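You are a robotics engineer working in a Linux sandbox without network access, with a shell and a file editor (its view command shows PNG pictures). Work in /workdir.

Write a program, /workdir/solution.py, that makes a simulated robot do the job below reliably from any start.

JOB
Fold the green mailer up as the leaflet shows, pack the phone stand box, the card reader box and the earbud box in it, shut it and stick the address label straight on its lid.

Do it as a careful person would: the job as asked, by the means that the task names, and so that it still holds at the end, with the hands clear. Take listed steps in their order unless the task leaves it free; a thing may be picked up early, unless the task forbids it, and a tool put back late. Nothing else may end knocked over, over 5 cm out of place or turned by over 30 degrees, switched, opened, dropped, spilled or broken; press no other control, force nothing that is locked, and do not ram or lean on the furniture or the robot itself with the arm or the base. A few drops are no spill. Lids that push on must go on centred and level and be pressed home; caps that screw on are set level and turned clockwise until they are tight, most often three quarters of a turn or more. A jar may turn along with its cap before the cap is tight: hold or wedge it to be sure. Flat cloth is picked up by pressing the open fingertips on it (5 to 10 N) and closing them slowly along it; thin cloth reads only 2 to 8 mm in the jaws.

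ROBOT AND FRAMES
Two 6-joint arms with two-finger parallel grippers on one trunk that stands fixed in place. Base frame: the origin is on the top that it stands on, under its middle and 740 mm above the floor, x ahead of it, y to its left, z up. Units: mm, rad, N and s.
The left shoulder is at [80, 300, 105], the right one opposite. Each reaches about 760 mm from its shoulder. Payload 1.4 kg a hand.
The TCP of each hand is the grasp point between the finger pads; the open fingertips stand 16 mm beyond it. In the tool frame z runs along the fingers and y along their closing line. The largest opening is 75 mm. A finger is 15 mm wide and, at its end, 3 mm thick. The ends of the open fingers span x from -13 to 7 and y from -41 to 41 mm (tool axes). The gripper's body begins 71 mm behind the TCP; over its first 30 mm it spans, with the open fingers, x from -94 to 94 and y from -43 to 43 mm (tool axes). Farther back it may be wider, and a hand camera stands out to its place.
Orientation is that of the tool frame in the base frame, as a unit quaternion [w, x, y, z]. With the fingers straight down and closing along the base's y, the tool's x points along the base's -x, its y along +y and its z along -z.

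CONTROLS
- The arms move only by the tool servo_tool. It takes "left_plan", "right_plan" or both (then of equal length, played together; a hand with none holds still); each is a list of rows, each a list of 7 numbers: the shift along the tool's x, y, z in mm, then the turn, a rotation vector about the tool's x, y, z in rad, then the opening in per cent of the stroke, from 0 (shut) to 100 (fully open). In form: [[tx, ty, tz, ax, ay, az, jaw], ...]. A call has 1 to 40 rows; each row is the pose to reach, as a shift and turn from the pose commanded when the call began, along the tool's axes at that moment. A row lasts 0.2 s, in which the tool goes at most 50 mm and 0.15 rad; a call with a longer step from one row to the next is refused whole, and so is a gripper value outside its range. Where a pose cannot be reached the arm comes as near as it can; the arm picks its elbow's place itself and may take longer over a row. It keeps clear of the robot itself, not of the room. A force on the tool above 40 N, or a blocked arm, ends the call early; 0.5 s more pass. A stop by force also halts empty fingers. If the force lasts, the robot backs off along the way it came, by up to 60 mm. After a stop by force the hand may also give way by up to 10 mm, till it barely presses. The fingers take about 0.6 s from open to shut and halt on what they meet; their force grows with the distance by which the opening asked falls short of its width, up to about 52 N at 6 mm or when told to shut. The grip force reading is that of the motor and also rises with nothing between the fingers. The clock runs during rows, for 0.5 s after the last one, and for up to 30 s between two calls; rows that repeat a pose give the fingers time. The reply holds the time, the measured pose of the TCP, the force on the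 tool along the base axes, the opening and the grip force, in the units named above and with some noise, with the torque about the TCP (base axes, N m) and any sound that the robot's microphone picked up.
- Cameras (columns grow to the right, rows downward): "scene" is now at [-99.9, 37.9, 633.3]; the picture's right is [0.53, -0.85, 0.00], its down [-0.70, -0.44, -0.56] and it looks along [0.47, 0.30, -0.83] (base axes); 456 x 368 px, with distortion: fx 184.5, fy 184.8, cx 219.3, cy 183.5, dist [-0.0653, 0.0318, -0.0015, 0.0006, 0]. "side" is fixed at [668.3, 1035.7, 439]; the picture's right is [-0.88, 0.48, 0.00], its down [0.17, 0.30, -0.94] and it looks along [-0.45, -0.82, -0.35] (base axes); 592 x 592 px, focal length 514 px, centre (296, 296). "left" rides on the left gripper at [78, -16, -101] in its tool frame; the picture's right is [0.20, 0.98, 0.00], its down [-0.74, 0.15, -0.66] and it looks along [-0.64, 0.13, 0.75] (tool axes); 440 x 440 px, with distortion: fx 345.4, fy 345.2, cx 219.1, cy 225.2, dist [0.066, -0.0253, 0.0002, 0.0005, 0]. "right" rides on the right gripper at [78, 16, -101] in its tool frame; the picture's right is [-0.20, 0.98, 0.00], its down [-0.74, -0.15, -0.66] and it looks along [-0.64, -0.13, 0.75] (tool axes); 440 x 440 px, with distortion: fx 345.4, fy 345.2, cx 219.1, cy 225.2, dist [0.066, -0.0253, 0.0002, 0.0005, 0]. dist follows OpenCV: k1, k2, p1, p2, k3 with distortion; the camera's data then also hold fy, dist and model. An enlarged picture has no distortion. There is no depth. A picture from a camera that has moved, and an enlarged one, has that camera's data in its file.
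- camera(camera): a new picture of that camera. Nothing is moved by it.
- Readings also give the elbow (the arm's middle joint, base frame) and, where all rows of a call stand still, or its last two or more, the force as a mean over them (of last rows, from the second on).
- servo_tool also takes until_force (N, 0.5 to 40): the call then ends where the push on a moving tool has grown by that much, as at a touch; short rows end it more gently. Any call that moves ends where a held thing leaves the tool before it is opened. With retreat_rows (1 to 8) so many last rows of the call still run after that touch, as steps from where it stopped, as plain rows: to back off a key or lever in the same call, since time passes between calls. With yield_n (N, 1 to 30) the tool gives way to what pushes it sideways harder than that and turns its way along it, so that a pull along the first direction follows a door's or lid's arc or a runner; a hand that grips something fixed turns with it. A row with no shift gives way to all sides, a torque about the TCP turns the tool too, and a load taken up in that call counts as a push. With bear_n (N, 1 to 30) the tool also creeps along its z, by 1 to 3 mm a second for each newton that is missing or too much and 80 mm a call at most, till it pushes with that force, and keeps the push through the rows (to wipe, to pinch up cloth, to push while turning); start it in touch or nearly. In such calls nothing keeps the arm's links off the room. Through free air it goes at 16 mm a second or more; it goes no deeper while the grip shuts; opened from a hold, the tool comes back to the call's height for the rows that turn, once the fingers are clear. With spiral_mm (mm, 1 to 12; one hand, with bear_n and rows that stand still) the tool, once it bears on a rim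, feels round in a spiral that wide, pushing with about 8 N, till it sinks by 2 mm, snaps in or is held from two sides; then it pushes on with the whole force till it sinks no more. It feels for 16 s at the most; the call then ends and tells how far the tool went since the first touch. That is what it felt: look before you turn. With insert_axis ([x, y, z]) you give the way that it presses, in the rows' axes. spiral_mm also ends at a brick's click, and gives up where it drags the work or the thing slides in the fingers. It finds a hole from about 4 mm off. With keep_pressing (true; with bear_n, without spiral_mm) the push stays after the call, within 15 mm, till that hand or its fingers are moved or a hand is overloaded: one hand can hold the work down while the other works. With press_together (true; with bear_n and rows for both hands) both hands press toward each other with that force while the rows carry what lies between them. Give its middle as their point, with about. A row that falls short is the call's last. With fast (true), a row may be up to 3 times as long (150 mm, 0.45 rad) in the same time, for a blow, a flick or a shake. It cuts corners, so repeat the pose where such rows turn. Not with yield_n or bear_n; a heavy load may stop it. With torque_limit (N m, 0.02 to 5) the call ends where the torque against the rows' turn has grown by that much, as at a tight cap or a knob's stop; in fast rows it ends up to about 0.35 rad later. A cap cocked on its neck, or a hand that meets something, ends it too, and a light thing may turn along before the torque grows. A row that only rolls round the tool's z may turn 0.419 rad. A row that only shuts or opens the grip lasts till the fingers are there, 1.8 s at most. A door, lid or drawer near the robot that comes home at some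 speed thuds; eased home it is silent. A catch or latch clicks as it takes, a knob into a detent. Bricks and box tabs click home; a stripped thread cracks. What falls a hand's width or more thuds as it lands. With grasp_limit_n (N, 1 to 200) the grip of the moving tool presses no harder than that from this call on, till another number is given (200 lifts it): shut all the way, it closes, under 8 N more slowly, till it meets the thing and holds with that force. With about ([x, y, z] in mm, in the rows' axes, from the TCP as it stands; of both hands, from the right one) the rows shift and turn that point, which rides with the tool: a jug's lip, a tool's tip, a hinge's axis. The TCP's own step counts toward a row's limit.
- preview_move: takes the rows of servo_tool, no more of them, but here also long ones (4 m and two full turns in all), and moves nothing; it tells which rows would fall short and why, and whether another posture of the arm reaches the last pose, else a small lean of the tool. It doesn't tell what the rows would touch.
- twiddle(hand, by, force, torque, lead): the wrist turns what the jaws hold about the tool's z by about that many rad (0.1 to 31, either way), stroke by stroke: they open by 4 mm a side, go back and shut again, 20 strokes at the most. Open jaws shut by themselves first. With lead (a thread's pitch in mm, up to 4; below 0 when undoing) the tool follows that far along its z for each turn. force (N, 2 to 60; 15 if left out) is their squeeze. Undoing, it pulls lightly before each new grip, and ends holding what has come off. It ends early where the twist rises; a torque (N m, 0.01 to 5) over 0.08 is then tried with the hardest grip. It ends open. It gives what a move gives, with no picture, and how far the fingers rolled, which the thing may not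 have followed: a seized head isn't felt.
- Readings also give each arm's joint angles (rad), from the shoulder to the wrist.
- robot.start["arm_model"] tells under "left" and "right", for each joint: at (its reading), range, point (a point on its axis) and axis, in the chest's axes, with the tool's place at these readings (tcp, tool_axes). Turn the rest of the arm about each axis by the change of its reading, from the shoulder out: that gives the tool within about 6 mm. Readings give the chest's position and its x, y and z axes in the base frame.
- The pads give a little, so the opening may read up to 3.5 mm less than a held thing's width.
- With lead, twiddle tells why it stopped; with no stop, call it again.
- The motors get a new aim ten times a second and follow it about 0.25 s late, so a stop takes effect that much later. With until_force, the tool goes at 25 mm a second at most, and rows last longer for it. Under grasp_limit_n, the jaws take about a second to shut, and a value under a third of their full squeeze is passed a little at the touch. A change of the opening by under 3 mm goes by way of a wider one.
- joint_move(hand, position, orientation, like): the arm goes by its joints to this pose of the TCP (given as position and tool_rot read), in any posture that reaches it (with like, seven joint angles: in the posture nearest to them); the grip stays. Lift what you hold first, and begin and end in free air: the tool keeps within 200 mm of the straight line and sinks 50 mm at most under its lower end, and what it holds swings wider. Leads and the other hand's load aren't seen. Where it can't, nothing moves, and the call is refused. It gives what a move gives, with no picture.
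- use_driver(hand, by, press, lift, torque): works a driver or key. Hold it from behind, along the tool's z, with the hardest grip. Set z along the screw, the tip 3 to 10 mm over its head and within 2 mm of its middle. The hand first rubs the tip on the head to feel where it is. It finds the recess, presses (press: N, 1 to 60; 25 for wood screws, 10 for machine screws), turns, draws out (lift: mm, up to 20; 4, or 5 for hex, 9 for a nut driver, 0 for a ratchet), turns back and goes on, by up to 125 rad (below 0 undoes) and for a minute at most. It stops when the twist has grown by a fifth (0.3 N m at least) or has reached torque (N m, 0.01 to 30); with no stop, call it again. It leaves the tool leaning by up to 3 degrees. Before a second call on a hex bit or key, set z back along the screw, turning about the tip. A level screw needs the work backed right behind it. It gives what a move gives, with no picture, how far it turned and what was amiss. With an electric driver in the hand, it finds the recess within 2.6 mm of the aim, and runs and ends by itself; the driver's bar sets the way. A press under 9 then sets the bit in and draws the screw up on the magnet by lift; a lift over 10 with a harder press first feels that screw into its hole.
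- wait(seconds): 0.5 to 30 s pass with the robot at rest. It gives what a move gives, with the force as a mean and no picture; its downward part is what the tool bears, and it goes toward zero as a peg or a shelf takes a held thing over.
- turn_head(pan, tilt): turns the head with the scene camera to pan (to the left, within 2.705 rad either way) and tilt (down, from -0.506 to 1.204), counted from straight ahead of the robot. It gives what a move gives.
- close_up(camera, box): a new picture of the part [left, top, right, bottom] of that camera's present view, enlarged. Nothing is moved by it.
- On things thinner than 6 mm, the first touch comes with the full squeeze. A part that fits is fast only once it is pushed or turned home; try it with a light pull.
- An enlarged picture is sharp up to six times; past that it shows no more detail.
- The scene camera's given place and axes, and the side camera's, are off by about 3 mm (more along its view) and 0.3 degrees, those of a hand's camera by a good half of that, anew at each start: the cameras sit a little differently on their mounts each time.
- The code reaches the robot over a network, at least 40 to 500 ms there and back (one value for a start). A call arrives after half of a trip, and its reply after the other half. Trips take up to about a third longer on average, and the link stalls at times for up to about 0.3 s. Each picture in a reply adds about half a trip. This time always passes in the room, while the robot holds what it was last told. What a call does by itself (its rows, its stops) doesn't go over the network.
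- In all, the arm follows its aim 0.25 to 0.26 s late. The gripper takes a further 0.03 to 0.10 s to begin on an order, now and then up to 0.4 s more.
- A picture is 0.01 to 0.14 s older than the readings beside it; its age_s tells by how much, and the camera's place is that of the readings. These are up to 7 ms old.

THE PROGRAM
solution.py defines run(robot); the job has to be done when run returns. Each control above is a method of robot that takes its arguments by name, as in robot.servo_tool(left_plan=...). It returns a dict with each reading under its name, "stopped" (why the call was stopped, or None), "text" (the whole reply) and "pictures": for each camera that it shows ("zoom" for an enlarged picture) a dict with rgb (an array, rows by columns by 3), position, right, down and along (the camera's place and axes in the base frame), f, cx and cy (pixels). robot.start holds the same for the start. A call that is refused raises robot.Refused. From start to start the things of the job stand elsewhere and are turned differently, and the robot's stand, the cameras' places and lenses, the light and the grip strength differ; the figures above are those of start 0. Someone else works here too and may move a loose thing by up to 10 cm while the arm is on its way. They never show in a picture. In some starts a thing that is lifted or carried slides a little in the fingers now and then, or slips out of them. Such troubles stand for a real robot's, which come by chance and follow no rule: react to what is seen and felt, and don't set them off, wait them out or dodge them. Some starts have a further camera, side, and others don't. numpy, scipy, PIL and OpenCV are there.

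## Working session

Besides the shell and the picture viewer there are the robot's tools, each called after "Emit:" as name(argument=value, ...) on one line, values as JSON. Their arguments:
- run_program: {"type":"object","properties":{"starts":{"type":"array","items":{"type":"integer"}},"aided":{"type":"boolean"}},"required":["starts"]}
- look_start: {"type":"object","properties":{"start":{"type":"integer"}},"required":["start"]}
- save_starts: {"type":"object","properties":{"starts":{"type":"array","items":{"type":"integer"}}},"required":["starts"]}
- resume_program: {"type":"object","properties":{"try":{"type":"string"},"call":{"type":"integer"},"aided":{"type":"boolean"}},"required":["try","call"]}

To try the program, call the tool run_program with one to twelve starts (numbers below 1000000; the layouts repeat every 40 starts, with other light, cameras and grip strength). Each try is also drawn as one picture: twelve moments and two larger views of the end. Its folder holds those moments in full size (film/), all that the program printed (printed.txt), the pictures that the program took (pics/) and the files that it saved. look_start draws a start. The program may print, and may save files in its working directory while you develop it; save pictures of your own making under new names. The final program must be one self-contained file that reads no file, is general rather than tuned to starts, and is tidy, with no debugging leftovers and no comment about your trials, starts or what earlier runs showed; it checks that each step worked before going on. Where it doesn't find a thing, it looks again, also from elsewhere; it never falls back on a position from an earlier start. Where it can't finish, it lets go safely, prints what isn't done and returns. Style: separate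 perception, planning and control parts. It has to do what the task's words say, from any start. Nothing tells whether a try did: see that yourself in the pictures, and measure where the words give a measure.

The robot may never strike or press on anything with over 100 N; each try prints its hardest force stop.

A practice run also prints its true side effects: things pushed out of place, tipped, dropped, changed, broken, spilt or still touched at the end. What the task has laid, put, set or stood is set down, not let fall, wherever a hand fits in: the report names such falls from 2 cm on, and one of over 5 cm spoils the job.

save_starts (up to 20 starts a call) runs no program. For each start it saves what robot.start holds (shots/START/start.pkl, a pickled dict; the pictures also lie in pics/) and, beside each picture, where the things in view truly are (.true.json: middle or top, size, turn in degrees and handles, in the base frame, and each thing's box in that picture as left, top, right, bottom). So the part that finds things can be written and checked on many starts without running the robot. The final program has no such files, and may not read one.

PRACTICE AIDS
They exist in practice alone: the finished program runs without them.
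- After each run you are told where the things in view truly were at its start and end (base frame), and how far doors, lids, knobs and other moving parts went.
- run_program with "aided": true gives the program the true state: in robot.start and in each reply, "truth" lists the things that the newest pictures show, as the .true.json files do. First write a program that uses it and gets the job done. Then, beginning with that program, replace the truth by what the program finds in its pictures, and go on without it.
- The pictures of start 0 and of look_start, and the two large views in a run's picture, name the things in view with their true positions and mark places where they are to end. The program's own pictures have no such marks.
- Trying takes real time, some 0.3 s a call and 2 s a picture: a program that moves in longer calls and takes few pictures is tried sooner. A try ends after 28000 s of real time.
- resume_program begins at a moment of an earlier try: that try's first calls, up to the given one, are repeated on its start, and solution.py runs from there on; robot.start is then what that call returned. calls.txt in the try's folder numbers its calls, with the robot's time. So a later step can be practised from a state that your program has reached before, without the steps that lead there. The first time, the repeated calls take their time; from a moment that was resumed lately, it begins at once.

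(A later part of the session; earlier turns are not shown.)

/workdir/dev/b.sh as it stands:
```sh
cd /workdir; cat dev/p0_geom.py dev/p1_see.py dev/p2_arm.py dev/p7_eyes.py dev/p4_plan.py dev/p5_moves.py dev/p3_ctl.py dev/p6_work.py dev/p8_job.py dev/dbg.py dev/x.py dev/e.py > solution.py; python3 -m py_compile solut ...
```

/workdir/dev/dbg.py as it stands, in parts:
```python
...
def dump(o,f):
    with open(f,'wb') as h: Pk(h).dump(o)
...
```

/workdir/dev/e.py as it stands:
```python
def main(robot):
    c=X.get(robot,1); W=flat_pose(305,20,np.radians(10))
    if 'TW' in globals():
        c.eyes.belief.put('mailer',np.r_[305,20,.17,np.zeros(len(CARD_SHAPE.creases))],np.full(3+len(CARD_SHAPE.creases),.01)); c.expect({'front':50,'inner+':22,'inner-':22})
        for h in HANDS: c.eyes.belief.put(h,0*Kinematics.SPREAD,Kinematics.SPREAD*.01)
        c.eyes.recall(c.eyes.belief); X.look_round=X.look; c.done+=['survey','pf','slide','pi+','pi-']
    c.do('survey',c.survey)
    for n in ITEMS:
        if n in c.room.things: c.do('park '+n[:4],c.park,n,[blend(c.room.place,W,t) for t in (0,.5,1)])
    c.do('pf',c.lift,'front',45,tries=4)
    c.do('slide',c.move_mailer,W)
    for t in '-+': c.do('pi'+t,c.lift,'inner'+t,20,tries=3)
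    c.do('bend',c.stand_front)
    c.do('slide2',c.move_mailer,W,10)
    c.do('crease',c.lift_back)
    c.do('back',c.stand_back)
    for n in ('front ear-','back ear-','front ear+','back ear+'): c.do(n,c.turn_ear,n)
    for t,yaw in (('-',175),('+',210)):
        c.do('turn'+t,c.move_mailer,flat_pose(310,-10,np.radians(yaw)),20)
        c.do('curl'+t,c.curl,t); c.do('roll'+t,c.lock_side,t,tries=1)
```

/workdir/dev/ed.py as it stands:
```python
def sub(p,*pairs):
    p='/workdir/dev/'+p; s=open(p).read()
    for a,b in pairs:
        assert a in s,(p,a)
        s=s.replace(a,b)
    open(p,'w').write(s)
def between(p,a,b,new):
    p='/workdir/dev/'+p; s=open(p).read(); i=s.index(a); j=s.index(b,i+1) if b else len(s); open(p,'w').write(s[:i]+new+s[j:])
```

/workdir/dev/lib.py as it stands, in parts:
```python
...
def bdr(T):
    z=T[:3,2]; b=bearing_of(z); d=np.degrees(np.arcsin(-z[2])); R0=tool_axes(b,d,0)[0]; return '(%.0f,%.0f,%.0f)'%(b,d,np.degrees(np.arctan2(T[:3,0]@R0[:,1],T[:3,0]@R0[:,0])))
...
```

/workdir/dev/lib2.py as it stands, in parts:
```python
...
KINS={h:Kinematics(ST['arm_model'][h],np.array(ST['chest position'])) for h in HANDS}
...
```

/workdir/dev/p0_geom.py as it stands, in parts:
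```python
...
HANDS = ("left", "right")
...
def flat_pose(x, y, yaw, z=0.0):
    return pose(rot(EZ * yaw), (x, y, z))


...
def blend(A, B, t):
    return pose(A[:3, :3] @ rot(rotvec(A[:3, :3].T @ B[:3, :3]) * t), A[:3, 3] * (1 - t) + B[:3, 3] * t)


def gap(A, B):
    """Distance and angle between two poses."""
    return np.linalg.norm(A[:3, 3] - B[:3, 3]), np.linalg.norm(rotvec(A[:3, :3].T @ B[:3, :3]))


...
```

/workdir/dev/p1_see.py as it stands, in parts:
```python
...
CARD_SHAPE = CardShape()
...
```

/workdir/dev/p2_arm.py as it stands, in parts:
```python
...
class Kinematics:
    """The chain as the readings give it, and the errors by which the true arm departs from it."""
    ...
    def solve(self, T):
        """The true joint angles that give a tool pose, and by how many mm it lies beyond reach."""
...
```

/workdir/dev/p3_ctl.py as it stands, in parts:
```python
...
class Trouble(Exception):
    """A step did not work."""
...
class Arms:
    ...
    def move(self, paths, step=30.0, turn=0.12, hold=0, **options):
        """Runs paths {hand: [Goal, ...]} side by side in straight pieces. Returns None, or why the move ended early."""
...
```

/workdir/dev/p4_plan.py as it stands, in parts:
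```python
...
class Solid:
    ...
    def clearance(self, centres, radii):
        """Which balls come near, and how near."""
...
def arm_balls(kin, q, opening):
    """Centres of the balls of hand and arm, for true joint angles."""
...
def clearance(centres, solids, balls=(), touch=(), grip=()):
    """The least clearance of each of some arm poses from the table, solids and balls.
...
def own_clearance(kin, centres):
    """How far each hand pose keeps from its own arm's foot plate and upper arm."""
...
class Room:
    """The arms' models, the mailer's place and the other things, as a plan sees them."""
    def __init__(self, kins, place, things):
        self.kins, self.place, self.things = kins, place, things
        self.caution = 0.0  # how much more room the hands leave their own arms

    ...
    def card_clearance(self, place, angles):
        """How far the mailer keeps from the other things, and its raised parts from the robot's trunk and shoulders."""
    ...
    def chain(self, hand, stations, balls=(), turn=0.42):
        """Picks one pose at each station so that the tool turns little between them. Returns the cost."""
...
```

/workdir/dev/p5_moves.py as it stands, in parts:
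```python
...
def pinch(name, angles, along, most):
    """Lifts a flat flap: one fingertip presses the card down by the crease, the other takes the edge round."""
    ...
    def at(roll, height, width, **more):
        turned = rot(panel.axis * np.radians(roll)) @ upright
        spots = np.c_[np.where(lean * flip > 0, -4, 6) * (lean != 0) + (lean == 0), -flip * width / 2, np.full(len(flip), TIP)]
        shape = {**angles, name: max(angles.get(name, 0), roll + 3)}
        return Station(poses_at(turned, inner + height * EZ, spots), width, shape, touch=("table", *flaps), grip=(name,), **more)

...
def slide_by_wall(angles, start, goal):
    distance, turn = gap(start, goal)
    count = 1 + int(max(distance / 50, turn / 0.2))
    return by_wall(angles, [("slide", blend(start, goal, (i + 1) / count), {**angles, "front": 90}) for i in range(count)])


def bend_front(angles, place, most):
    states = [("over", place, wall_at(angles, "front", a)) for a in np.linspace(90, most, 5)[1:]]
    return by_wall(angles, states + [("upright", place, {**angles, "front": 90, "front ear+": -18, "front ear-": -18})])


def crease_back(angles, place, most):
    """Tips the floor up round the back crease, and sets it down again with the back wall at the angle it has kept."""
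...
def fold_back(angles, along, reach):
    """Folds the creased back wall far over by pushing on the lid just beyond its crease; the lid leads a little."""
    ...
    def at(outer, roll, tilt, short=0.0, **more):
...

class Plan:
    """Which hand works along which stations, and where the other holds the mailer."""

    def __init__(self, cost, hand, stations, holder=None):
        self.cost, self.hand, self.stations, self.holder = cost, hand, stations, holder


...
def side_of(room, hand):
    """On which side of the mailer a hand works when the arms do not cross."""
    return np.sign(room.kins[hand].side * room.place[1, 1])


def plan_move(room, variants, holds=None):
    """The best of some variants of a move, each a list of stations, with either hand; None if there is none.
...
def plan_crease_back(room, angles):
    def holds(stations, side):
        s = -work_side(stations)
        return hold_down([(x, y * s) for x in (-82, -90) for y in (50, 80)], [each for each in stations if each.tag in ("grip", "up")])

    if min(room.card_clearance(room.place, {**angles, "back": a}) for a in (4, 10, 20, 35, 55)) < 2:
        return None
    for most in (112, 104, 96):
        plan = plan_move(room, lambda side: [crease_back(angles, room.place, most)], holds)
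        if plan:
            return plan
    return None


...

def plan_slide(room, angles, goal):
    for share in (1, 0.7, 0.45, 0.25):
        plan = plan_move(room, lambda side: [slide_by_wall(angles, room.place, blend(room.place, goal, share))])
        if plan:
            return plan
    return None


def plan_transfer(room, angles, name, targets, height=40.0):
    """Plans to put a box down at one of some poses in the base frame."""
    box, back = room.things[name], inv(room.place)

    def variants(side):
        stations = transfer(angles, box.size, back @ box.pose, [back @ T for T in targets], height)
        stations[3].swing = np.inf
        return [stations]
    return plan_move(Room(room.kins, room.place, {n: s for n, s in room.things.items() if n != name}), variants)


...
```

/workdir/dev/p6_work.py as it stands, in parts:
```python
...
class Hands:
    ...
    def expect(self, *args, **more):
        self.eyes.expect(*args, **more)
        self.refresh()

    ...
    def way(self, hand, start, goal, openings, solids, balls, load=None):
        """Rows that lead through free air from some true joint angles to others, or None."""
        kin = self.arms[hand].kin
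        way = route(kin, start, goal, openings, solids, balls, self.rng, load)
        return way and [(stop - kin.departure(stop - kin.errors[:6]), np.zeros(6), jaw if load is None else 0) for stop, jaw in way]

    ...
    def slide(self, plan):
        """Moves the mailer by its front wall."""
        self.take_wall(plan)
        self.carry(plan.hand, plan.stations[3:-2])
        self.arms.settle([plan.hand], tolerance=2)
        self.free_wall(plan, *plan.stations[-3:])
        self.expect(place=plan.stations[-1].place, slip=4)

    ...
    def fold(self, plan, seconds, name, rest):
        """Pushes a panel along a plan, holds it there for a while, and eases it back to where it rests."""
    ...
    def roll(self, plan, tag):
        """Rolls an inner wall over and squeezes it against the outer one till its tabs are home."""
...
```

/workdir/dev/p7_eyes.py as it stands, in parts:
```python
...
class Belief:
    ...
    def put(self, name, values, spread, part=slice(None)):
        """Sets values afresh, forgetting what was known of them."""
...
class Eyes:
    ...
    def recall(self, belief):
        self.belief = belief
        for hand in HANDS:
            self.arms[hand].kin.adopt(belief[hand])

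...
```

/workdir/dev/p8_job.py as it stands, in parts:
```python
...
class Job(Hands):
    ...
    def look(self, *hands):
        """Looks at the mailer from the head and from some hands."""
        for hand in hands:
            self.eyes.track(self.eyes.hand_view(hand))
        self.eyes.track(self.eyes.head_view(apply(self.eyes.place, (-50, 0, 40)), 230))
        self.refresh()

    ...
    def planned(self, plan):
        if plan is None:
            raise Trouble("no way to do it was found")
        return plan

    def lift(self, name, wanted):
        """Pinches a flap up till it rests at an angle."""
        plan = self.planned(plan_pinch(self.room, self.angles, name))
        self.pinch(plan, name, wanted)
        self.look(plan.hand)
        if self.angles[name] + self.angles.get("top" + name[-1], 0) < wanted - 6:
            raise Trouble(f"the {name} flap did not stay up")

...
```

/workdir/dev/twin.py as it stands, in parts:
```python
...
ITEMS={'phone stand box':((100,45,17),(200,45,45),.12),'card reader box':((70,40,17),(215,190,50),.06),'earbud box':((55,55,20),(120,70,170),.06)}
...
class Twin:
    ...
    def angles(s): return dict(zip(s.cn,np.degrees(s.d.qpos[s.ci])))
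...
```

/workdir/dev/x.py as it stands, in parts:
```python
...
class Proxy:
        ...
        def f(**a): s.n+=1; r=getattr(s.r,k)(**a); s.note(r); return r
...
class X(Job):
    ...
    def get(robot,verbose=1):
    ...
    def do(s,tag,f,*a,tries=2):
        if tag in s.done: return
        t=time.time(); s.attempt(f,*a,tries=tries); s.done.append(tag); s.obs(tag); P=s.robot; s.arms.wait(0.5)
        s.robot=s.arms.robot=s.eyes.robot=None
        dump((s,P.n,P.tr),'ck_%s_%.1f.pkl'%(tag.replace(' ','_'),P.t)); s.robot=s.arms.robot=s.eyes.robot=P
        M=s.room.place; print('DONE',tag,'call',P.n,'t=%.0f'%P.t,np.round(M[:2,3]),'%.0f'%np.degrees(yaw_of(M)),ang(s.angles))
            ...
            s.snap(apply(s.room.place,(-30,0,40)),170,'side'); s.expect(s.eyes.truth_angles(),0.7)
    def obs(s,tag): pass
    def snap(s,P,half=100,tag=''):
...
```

```bash
cd /workdir/dev; python3 - <<'E'
from ed import *
between('p5_moves.py','def plan_slide(','def plan_transfer','''def plan_slide(room, angles, goal):
    """Plans to move the mailer as far towards a place as one grip allows."""
    least = min(room.card_clearance(room.place, angles), 2)
    for share in (1, 0.75, 0.5, 0.3):
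        end = blend(room.place, goal, share)
        if all(room.card_clearance(blend(room.place, end, t), angles) >= least for t in np.linspace(0.1, 1, 10)):
            plan = plan_move(room, lambda side: [slide_by_wall(angles, room.place, end)])
            if plan:
                return plan
    return None


''')
sub('p5_moves.py',('class Plan:','''def places(*each):
    return [flat_pose(x, y, np.radians(yaw)) for x, y, yaw in each]


# Places for the mailer at which the arms' joints allow the moves of a stage.
FLAT_PLACES = places((350, 45, -25), (350, -45, 25), (360, 20, -20), (360, -25, 20), (320, 20, -20), (310, 0, 0), (360, 80, -20))
SIDE_PLACES = {"-": places((310, -10, 175), (310, 0, 150), (350, -80, 180), (310, -60, 150)),
               "+": places((310, 0, -150), (310, -60, -150), (350, -80, 180), (310, 60, -150))}


class Plan:'''))
between('p8_job.py','    def lift(self, name, wanted):',None,'''    def arranged(self, places, planner, *args):
        """A plan for a move. Where it cannot be done as the mailer lies, that is first moved to one of some places."""
        places = list(places)
        plan = planner(self.room, self.angles, *args)
        while plan is None and places:
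            place = places.pop(0)
            if self.room.card_clearance(place, self.angles) > 5 and planner(self.room.at(place), self.angles, *args):
                self.move_mailer(place, 10)
                plan = planner(self.room, self.angles, *args)
        return self.planned(plan)

    def lift(self, name, wanted):
        """Pinches a flap up till it rests at an angle."""
        plan = self.arranged(FLAT_PLACES * (name != "front"), plan_pinch, name)
        self.pinch(plan, name, wanted)
        self.look(plan.hand)
        if self.angles[name] + self.angles.get("top" + name[-1], 0) < wanted - 6:
            raise Trouble(f"the {name} flap did not stay up")

    def move_mailer(self, goal, tolerance=30):
        for _ in range(5):
            distance, turn = gap(self.room.place, goal)
            if distance + 150 * turn < tolerance:
                return
            plan = self.planned(plan_slide(self.room, self.angles, goal))
            self.slide(plan)
            self.look(plan.hand)
        raise Trouble("the mailer did not follow")

    def stand_front(self):
        plan = self.arranged(FLAT_PLACES, plan_bend_front)
        self.bend_front(plan, 15)
        self.look(plan.hand)

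    def lift_back(self):
        plan = self.arranged(FLAT_PLACES, plan_crease_back)
        self.crease_back(plan, 14)
        self.look(plan.hand)

    def stand_back(self):
        plan = self.arranged(FLAT_PLACES, plan_fold_back)
        self.fold(plan, 15, "back", 90)
        self.look(plan.hand)

    def turn_ear(self, name):
        plan = self.arranged(FLAT_PLACES, plan_ear, name)
        self.fold(plan, 10, name, 85)
        self.look(plan.hand)

    def curl(self, tag):
        plan = self.arranged(SIDE_PLACES[tag], plan_curl, tag)
        self.fold(plan, 3, "outer" + tag, 45)
        self.look(plan.hand)

    def lock_side(self, tag):
        plan = self.arranged(SIDE_PLACES[tag], plan_roll, tag)
        self.roll(plan, tag)
        self.look(plan.hand)
''')
open('/workdir/dev/e.py','w').write('''def main(robot):
    c=X.get(robot,1); W=FLAT_PLACES[0]
    if 'TW' in globals():
        c.eyes.belief.put('mailer',np.r_[350,45,np.radians(-25),np.zeros(len(CARD_SHAPE.creases))],np.full(3+len(CARD_SHAPE.creases),.01)); c.expect({'front':50,'inner+':22,'inner-':22})
        for h in HANDS: c.eyes.belief.put(h,0*Kinematics.SPREAD,Kinematics.SPREAD*.01)
        c.eyes.recall(c.eyes.belief); X.look_round=X.look; c.done+=['survey','pf','slide','pi+','pi-']
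    c.do('survey',c.survey)
    for n in ITEMS:
        if n in c.room.things: c.do('park '+n[:4],c.park,n,[blend(c.room.place,W,t) for t in (0,.5,1)]+places((310,0,-10),(310,0,20),(310,0,45)))
    c.do('pf',c.lift,'front',45,tries=4)
    c.do('slide',c.move_mailer,W,15)
    for t in '-+': c.do('pi'+t,c.lift,'inner'+t,20,tries=3)
    c.do('bend',c.stand_front)
    c.do('crease',c.lift_back)
    c.do('back',c.stand_back)
    for n in ('front ear-','back ear-','front ear+','back ear+'): c.do(n,c.turn_ear,n)
    for t in '-+':
        c.do('turn'+t,c.move_mailer,SIDE_PLACES[t][0],20)
        c.do('curl'+t,c.curl,t); c.do('roll'+t,c.lock_side,t,tries=1)
''')
E
cd ..; sh dev/b.sh; export MALLOC_TRIM_THRESHOLD_=1000000000 MALLOC_MMAP_THRESHOLD_=1000000000; cat dev/tw.py; time timeout 500 python3 dev/tw.py 18 "angles={'front':50,'inner+':22,'inner-':22}" "place=flat_pose(350,45,-.436)" items=False errors=False; grep -v '^  ' /tmp/tw/log.txt | cut -c1-170
```

```text
# python3 dev/tw.py START [k=v ...] : runs solution.py on the twin
import sys; sys.path.insert(0,'/workdir/dev')
from twin import *
kw={a.split('=')[0]:eval(a.split('=',1)[1]) for a in sys.argv[2:]}; filming=kw.pop('film',None)
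t0=time.time(); r=Twin(int(sys.argv[1]),**kw); r.filming=filming; os.makedirs('/tmp/tw',exist_ok=True); os.chdir('/tmp/tw')
g={'__name__':'solution'}; exec(compile(open('/workdir/solution.py').read(),'solution.py','exec'),g); g['CAL23']={h:list(r.kin[h].errors) for h in HANDS}; g['TW']=r
try: g['run'](r)
finally:
    print('sim %.0fs real %.0fs calls %d peak %.0fN hits %s'%(r.d.time,time.time()-t0,r.calls,r.peak,r.hits))
    if r.film: r.save()
Trouble('there is no free way for the hands')
sim 81s real 97s calls 28 peak 28N hits {}
PLAN right 0.3 b90 d78 -> b90 d78 
DONE bend call 14 t=28 [349.  44.] -26 front=87 inner+=23 inner-=23
PLAN right 2.6 b90 d42 -> b90 d42 hold [-82.  79.]b0 d51
DONE crease call 32 t=71 [349.  46.] -26 front=87 back=43 inner+=22 inner-=23
PLAN right 0.2 b90 d66 -> b90 d66 
PLAN right 1.7 b14 d12 -> b31 d25 hold [ 11. 150.]b-67 d51
stand_back: there is no free way for the hands
PLAN right 1.7 b14 d12 -> b31 d25 hold [ 11. 150.]b-67 d51
stand_back: there is no free way for the hands
Traceback (most recent call last):
solution.Trouble: there is no free way for the hands
real	1m38.702s
user	1m18.571s
sys	0m44.937s
```

```bash
cd /workdir/dev; export MALLOC_TRIM_THRESHOLD_=1000000000 MALLOC_MMAP_THRESHOLD_=1000000000
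python3 - <<'E'
from ed import *
sub('x.py',("    def obs(s,tag): pass","""    def way(s,hand,start,goal,openings,solids,balls,load=None):
        w=Job.way(s,hand,start,goal,openings,solids,balls,load)
        if not w:
            kin=s.arms[hand].kin; f=lambda q,o:'%.0f/%.0f'%(clearance(arm_balls(kin,q[None],o),solids,balls)[0],own_clearance(kin,arm_balls(kin,q[None],o))[0])
            print('   noway',hand,np.round(np.degrees(start)),f(start,openings[0]),np.round(np.degrees(goal)),f(goal,openings[1]))
            s.nw=getattr(s,'nw',0)+1; dump((hand,kin,start,goal,openings,solids,balls,load),'noway%d.pkl'%s.nw)
        return w
    def obs(s,tag): pass"""))
E
cd ..; sh dev/b.sh; rm -f /tmp/tw/*; timeout 500 python3 dev/tw.py 18 "angles={'front':50,'inner+':22,'inner-':22}" "place=flat_pose(350,45,-.436)" items=False errors=False; grep -A3 'DONE crease' /tmp/tw/log.txt | cut -c1-170;  grep noway /tmp/tw/log.txt
```

```text
Trouble('there is no free way for the hands')
sim 81s real 152s calls 28 peak 28N hits {}
DONE crease call 32 t=71 [349.  46.] -26 front=87 back=43 inner+=22 inner-=23
PLAN right 0.2 b90 d66 -> b90 d66 
  astride [ 61 -25  28] e [0 0 0] f0 l0.0 w30.0 g0 [ 1 -1 -2] M[0 0] y-0 t0 
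  grip [ 61 -25  27] e [ 0  0 -1] f0 l0.0 w2.8 g52 [2 0 0] M[0 0] y-0 t0 front=90
   noway right [ 32.  37.  60.  79.  66. -83.] 16/215 [113.  -3. 171. -41. 160. -54.] 2/0
   noway right [ 32.  37.  60.  79.  66. -83.] 16/215 [113.  -3. 171. -41. 160. -54.] 2/0
   noway right [ 32.  37.  60.  79.  66. -83.] 16/215 [113.  -3. 171. -41. 160. -54.] 2/0
   noway right [ 32.  37.  60.  79.  66. -83.] 16/215 [113.  -3. 171. -41. 160. -54.] 2/0
```

```bash
cd /workdir/dev; export MALLOC_TRIM_THRESHOLD_=1000000000 MALLOC_MMAP_THRESHOLD_=1000000000
cat > t41.py <<'E'
from lib2 import *
a={'inner+':22,'inner-':22,'front':90,'front ear+':-25,'front ear-':-25,'back':50}
for P in eval(sys.argv[1]):
    r=Room(KINS,flat_pose(P[0],P[1],np.radians(P[2])),{}); r.caution=8; o=''
    for h in HANDS:
        for along in (-78,-40,0,40,78):
            best=None
            for reach in (115,146):
                st=fold_back(a,along,reach); c=r.chain(h,st)
                if np.isfinite(c) and (best is None or c<best[0]): best=c,reach,st
            if best:
                q=np.degrees(KINS[h].solve(r.place@best[2][1].pose)[0])
                o+='\n    %s y%d r%d %.1f %s q%s'%(h[0],along,best[1],best[0],bdr(best[2][1].pose),np.round(q).astype(int))
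    print(P,o,flush=True)
E
(python3 t41.py "[(350,45,-25),(350,0,-45),(340,-60,-60),(320,0,-90)]" > /tmp/a.txt &
python3 t41.py "[(340,100,-45),(330,60,-70),(300,0,-120),(280,0,180),(360,0,0)]" > /tmp/b.txt; wait); cat /tmp/a.txt /tmp/b.txt
```

```text
(350, 45, -25) 
    l y-78 r146 0.9 (-14,12,-90) q[ 97   9 170 -67 146 -72]
    l y-40 r146 0.8 (-16,25,-90) q[ 89 -22 169 -22 132 -65]
    r y-78 r146 0.8 (18,38,18) q[ 94  32 100  61 141 -54]
    r y-40 r115 1.4 (16,25,90) q[ 87  47  81  66 154  15]
    r y40 r146 0.8 (43,12,90) q[ 89  38 111 -26 157 -59]
    r y78 r146 0.7 (43,12,90) q[ 87  44 101 -24 156 -62]
(350, 0, -45) 
    l y-78 r146 1.1 (0,25,-72) q[ 92 -14 169 -31 131 -84]
    l y-40 r146 1.2 (16,25,-54) q[ 90  -8 166 -25 142 -89]
    l y78 r115 1.0 (-14,12,90) q[ -2  21 165 -72  31  69]
    r y-78 r146 1.0 (36,38,18) q[ 93  35  96  64 140 -53]
(340, -60, -60) 
    l y-78 r146 1.2 (16,25,-54) q[  91   -4  167  -39  131 -102]
    l y-40 r146 1.1 (0,25,90) q[ 37 -18 169 -35  69  80]
    l y0 r146 0.6 (-14,12,72) q[ 17  18 164 -71  35  90]
    l y40 r146 0.6 (-14,12,90) q[ 11  15 156 -55  29  67]
    l y78 r146 0.7 (-14,12,-108) q[ 16   3 167 -58  33 -91]
(320, 0, -90) 
    l y-78 r146 0.7 (0,25,54) q[ -1   6 144  32  25  34]
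    l y-40 r146 0.6 (16,25,54) q[ -2  -2 155  -1  28  66]
    l y0 r146 0.5 (29,12,108) q[  0   4 165 -55  31  51]
    l y40 r146 0.5 (29,12,108) q[  0  11 156 -53  31  51]
    l y78 r146 0.5 (29,12,108) q[  0  17 147 -50  31  51]
(340, 100, -45) 
    l y78 r146 0.9 (-18,38,-0) q[-31  -3 147  41  38  84]
    r y-78 r146 1.2 (47,25,54) q[ 95  55  66  66 155 -28]
(330, 60, -70) 
    l y0 r146 0.6 (0,25,72) q[-15   0 148  21  26  31]
    l y40 r146 0.6 (0,25,72) q[-15   8 138  24  25  29]
    l y78 r146 0.6 (14,12,90) q[-18  11 154 -39  20  54]
(300, 0, -120) 
    l y-78 r146 0.8 (31,25,54) q[ -6  18 130  42  25  26]
    l y-40 r146 0.6 (31,25,54) q[ -2  21 125  35  25  35]
    l y0 r115 1.0 (16,25,90) q[  9  38  97  57  26 -13]
    l y40 r115 0.9 (16,25,90) q[11 44 86 58 25 -8]
(280, 0, 180) 
(360, 0, 0) 
    l y-78 r146 0.7 (0,25,-54) q[ 91  41  91  49 155 -35]
    l y-40 r146 0.6 (0,25,-54) q[ 91  34 103  44 155 -35]
    l y0 r146 0.7 (-43,12,-108) q[ 86   8 166 -68 131 -61]
    l y40 r146 0.8 (16,25,-54) q[ 88  35 105  67 152  -7]
    l y78 r146 0.9 (-31,25,-72) q[ 89 -16 169 -22 140 -75]
    r y-78 r146 0.9 (31,25,72) q[ 89 -16 168 -22 140 -75]
    r y-40 r146 0.8 (-16,25,54) q[ 88  35 104  67 152  -7]
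    r y0 r146 0.7 (43,12,108) q[ 86   8 166 -68 131 -61]
    r y40 r146 0.6 (0,25,54) q[ 91  34 103  44 155 -35]
    r y78 r146 0.7 (0,25,54) q[ 91  41  91  49 155 -35]
```

```bash
cd /workdir/dev; export MALLOC_TRIM_THRESHOLD_=1000000000 MALLOC_MMAP_THRESHOLD_=1000000000
B=50 DBG=1 python3 t30.py "[(350,45,-25),(360,20,-20),(350,20,-40)]" crease | cut -c1-260
```

```text
   left actor at 8/15 (4 left: (-134,73,134)(-134,73,134)(-115,63,152)): reach:4(0)
   right actor at 8/15 (5 left: (106,52,-160)(106,52,-160)(106,52,-160)): ok:5(9)
   left actor at 8/15 (37 left: (-134,73,134)(-134,73,134)(-134,73,134)): reach:16(0) J4:20(0) ok:1(1)
   right actor at 8/15 (12 left: (115,63,-152)(115,63,-152)(115,63,-152)): ok:12(17)
   left actor at 9/15 (1 left: (-134,73,134)): reach:1(0)
   right actor ok 0.5 (90,54,180)->(90,54,180)
   left holder ok 1.4 (-146,32,118)->(-38,40,-108)
(350, 45, -25)  crease:r1.2(96) 5s
   left actor at 8/15 (5 left: (-115,63,152)(-115,63,152)(-134,73,134)): reach:5(0)
   right actor at 8/15 (7 left: (115,63,-152)(106,52,-160)(106,52,-160)): ok:7(17)
   left actor at 8/15 (26 left: (-115,63,152)(-115,63,152)(-134,73,134)): reach:17(0) J4:9(0)
   right actor at 9/15 (2 left: (106,52,-160)(106,52,-160)): ok:2(9)
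   left actor at 9/15 (3 left: (-115,63,152)(-115,63,152)(-134,73,-46)): reach:3(0)
   right actor ok 0.5 (90,54,180)->(90,54,180)
   left holder ok 0.8 (-164,30,134)->(-22,51,-72)
(360, 20, -20)  crease:r0.8(96) 1s
   left actor at 7/15 (1 left: (-134,73,-46)): reach:1(0)
   right actor at 7/15 (12 left: (115,63,-152)(115,63,-152)(115,63,-152)): ok:12(17)
   left actor at 8/15 (1 left: (-134,73,-46)): reach:1(0)
   right actor at 8/15 (3 left: (106,52,-160)(106,52,-160)(101,41,-164)): ok:3(9)
   left actor at 8/15 (1 left: (-134,73,-46)): reach:1(0)
   right actor at 8/15 (10 left: (115,63,-152)(115,63,-152)(115,63,-152)): ok:10(17)
(350, 20, -40)  0s
```

```bash
cd /workdir/dev; export MALLOC_TRIM_THRESHOLD_=1000000000 MALLOC_MMAP_THRESHOLD_=1000000000
python3 - <<'E'
from ed import *
sub('p4_plan.py',("self.caution = 0.0 ","self.caution = 6.0 "))
sub('p5_moves.py',("for most in (112, 104, 96):","for most in (104, 96, 88):"),("SIDE_PLACES = {","BACK_PLACES = places((360, 20, 0), (360, -20, 0), (360, 20, -20), (360, -25, 20), (375, 0, 0))\nSIDE_PLACES = {"))
sub('p8_job.py',("self.arranged(FLAT_PLACES, plan_fold_back)","self.arranged(BACK_PLACES, plan_fold_back)"))
E
B=44 python3 t30.py "[(350,45,-25),(360,20,0),(360,20,-20),(375,0,0),(345,20,0)]" back | cut -c1-260
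cd ..; sh dev/b.sh; rm -f /tmp/tw/*; timeout 500 python3 dev/tw.py 18 "angles={'front':50,'inner+':22,'inner-':22}" "place=flat_pose(350,45,-.436)" items=False errors=False;  grep -v '^  [^ ]' /tmp/tw/log.txt | grep -v '^   \[' | cut -c1-170
```

```text
(350, 45, -25)  1s
(360, 20, 0)  1s
(360, 20, -20)  back:l1.1(y-46 lid (-14,12,-90)) 27s
(375, 0, 0)  back:r1.2(y46 lid (43,12,90)) 6s
(345, 20, 0)  1s
Trouble('no way to do it was found')
sim 79s real 41s calls 28 peak 28N hits {}
PLAN right 0.3 b90 d78 -> b90 d78 
DONE bend call 14 t=28 [349.  44.] -26 front=87 inner+=23 inner-=23
PLAN right 2.6 b90 d42 -> b90 d42 hold [-82.  79.]b0 d51
DONE crease call 32 t=71 [349.  46.] -26 front=87 back=43 inner+=22 inner-=23
PLAN right 0.1 b90 d78 -> b90 d78 
stand_back: no way to do it was found
stand_back: no way to do it was found
Traceback (most recent call last):
solution.Trouble: no way to do it was found
```

```bash
cd /workdir/dev; export MALLOC_TRIM_THRESHOLD_=1000000000 MALLOC_MMAP_THRESHOLD_=1000000000
cat > t42.py <<'E'
from lib2 import *
for B in eval(sys.argv[1]):
  a={'inner+':22,'inner-':22,'front':90,'front ear+':-25,'front ear-':-25,'back':B}; o=''
  for P in [(350,45,-25),(360,20,0),(330,20,0),(330,0,-20),(300,0,0),(330,60,10)]:
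    r=Room(KINS,flat_pose(P[0],P[1],np.radians(P[2])),{}); r.caution=8; best=None
    for h in HANDS:
        for along in (78,45):
            for reach in (115,146):
                st=fold_back(a,-side_of(r,h)*along,reach); c=r.chain(h,st)
                if np.isfinite(c) and (best is None or c<best[0]): best=c,reach,st,h
    if best:
        q=np.degrees(KINS[best[3]].solve(r.place@best[2][1].pose)[0])
        o+='\n    %s %s r%d %.2f %s q%s'%(P,best[3][0],best[1],best[0],bdr(best[2][1].pose),np.round(q).astype(int))
  print(B,o,flush=True)
E
(python3 t42.py "[53,60]" > /tmp/a.txt &
python3 t42.py "[67,76]" > /tmp/b.txt; wait); cat /tmp/a.txt /tmp/b.txt
```

```text
53 
    (350, 45, -25) r r146 0.60 (43,12,90) q[ 87  43 101 -24 155 -62]
    (360, 20, 0) r r146 0.48 (0,25,54) q[ 90  38  95  47 155 -36]
    (330, 20, 0) r r146 0.57 (0,25,72) q[ 93  40  89  58 155 -10]
    (330, 0, -20) r r146 0.52 (16,25,72) q[ 90  48  76  65 155  -8]
    (330, 60, 10) l r146 0.59 (0,25,-54) q[ 92  39  96  69 153 -10]
60 
    (350, 45, -25) r r146 0.43 (31,25,90) q[ 86  43  81  35 153 -24]
    (360, 20, 0) r r146 0.35 (0,25,90) q[ 87  35  92  46 155  -7]
    (330, 20, 0) l r146 0.37 (0,25,-90) q[ 91  29 102  52 155   3]
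    (330, 0, -20) r r146 0.42 (16,25,90) q[ 88  45  76  64 155   5]
    (300, 0, 0) l r146 0.64 (0,38,-54) q[ 96  32  95  61 142 -27]
    (330, 60, 10) r r146 0.37 (0,25,90) q[ 93  31  99  35 154 -16]
67 
    (350, 45, -25) l r146 0.36 (-16,25,-108) q[ 82 -25 163 -16 126 -52]
    (360, 20, 0) r r146 0.30 (16,25,90) q[ 87  21 117   7 149 -39]
    (330, 20, 0) l r146 0.32 (0,25,-90) q[ 90  28 102  50 155   0]
    (330, 0, -20) r r146 0.35 (16,25,108) q[ 86  41  78  61 155  19]
    (300, 0, 0) l r146 0.42 (0,38,-90) q[ 91  30  91  61 142   2]
    (330, 60, 10) r r146 0.31 (0,25,90) q[ 92  30  99  33 154 -19]
76 
    (350, 45, -25) l r146 0.30 (-18,38,-108) q[ 73 -24 149   7 114 -52]
    (360, 20, 0) r r146 0.26 (16,25,90) q[ 85  20 117   6 148 -42]
    (330, 20, 0) r r146 0.27 (16,25,108) q[ 88  18 115  14 150 -19]
    (330, 0, -20) l r146 0.27 (-16,25,-108) q[ 87  -6 147 -14 135 -44]
    (300, 0, 0) r r146 0.30 (18,38,108) q[ 89  13 111  33 138 -11]
    (330, 60, 10) r r146 0.28 (0,25,90) q[ 90  30  99  31 153 -23]
```

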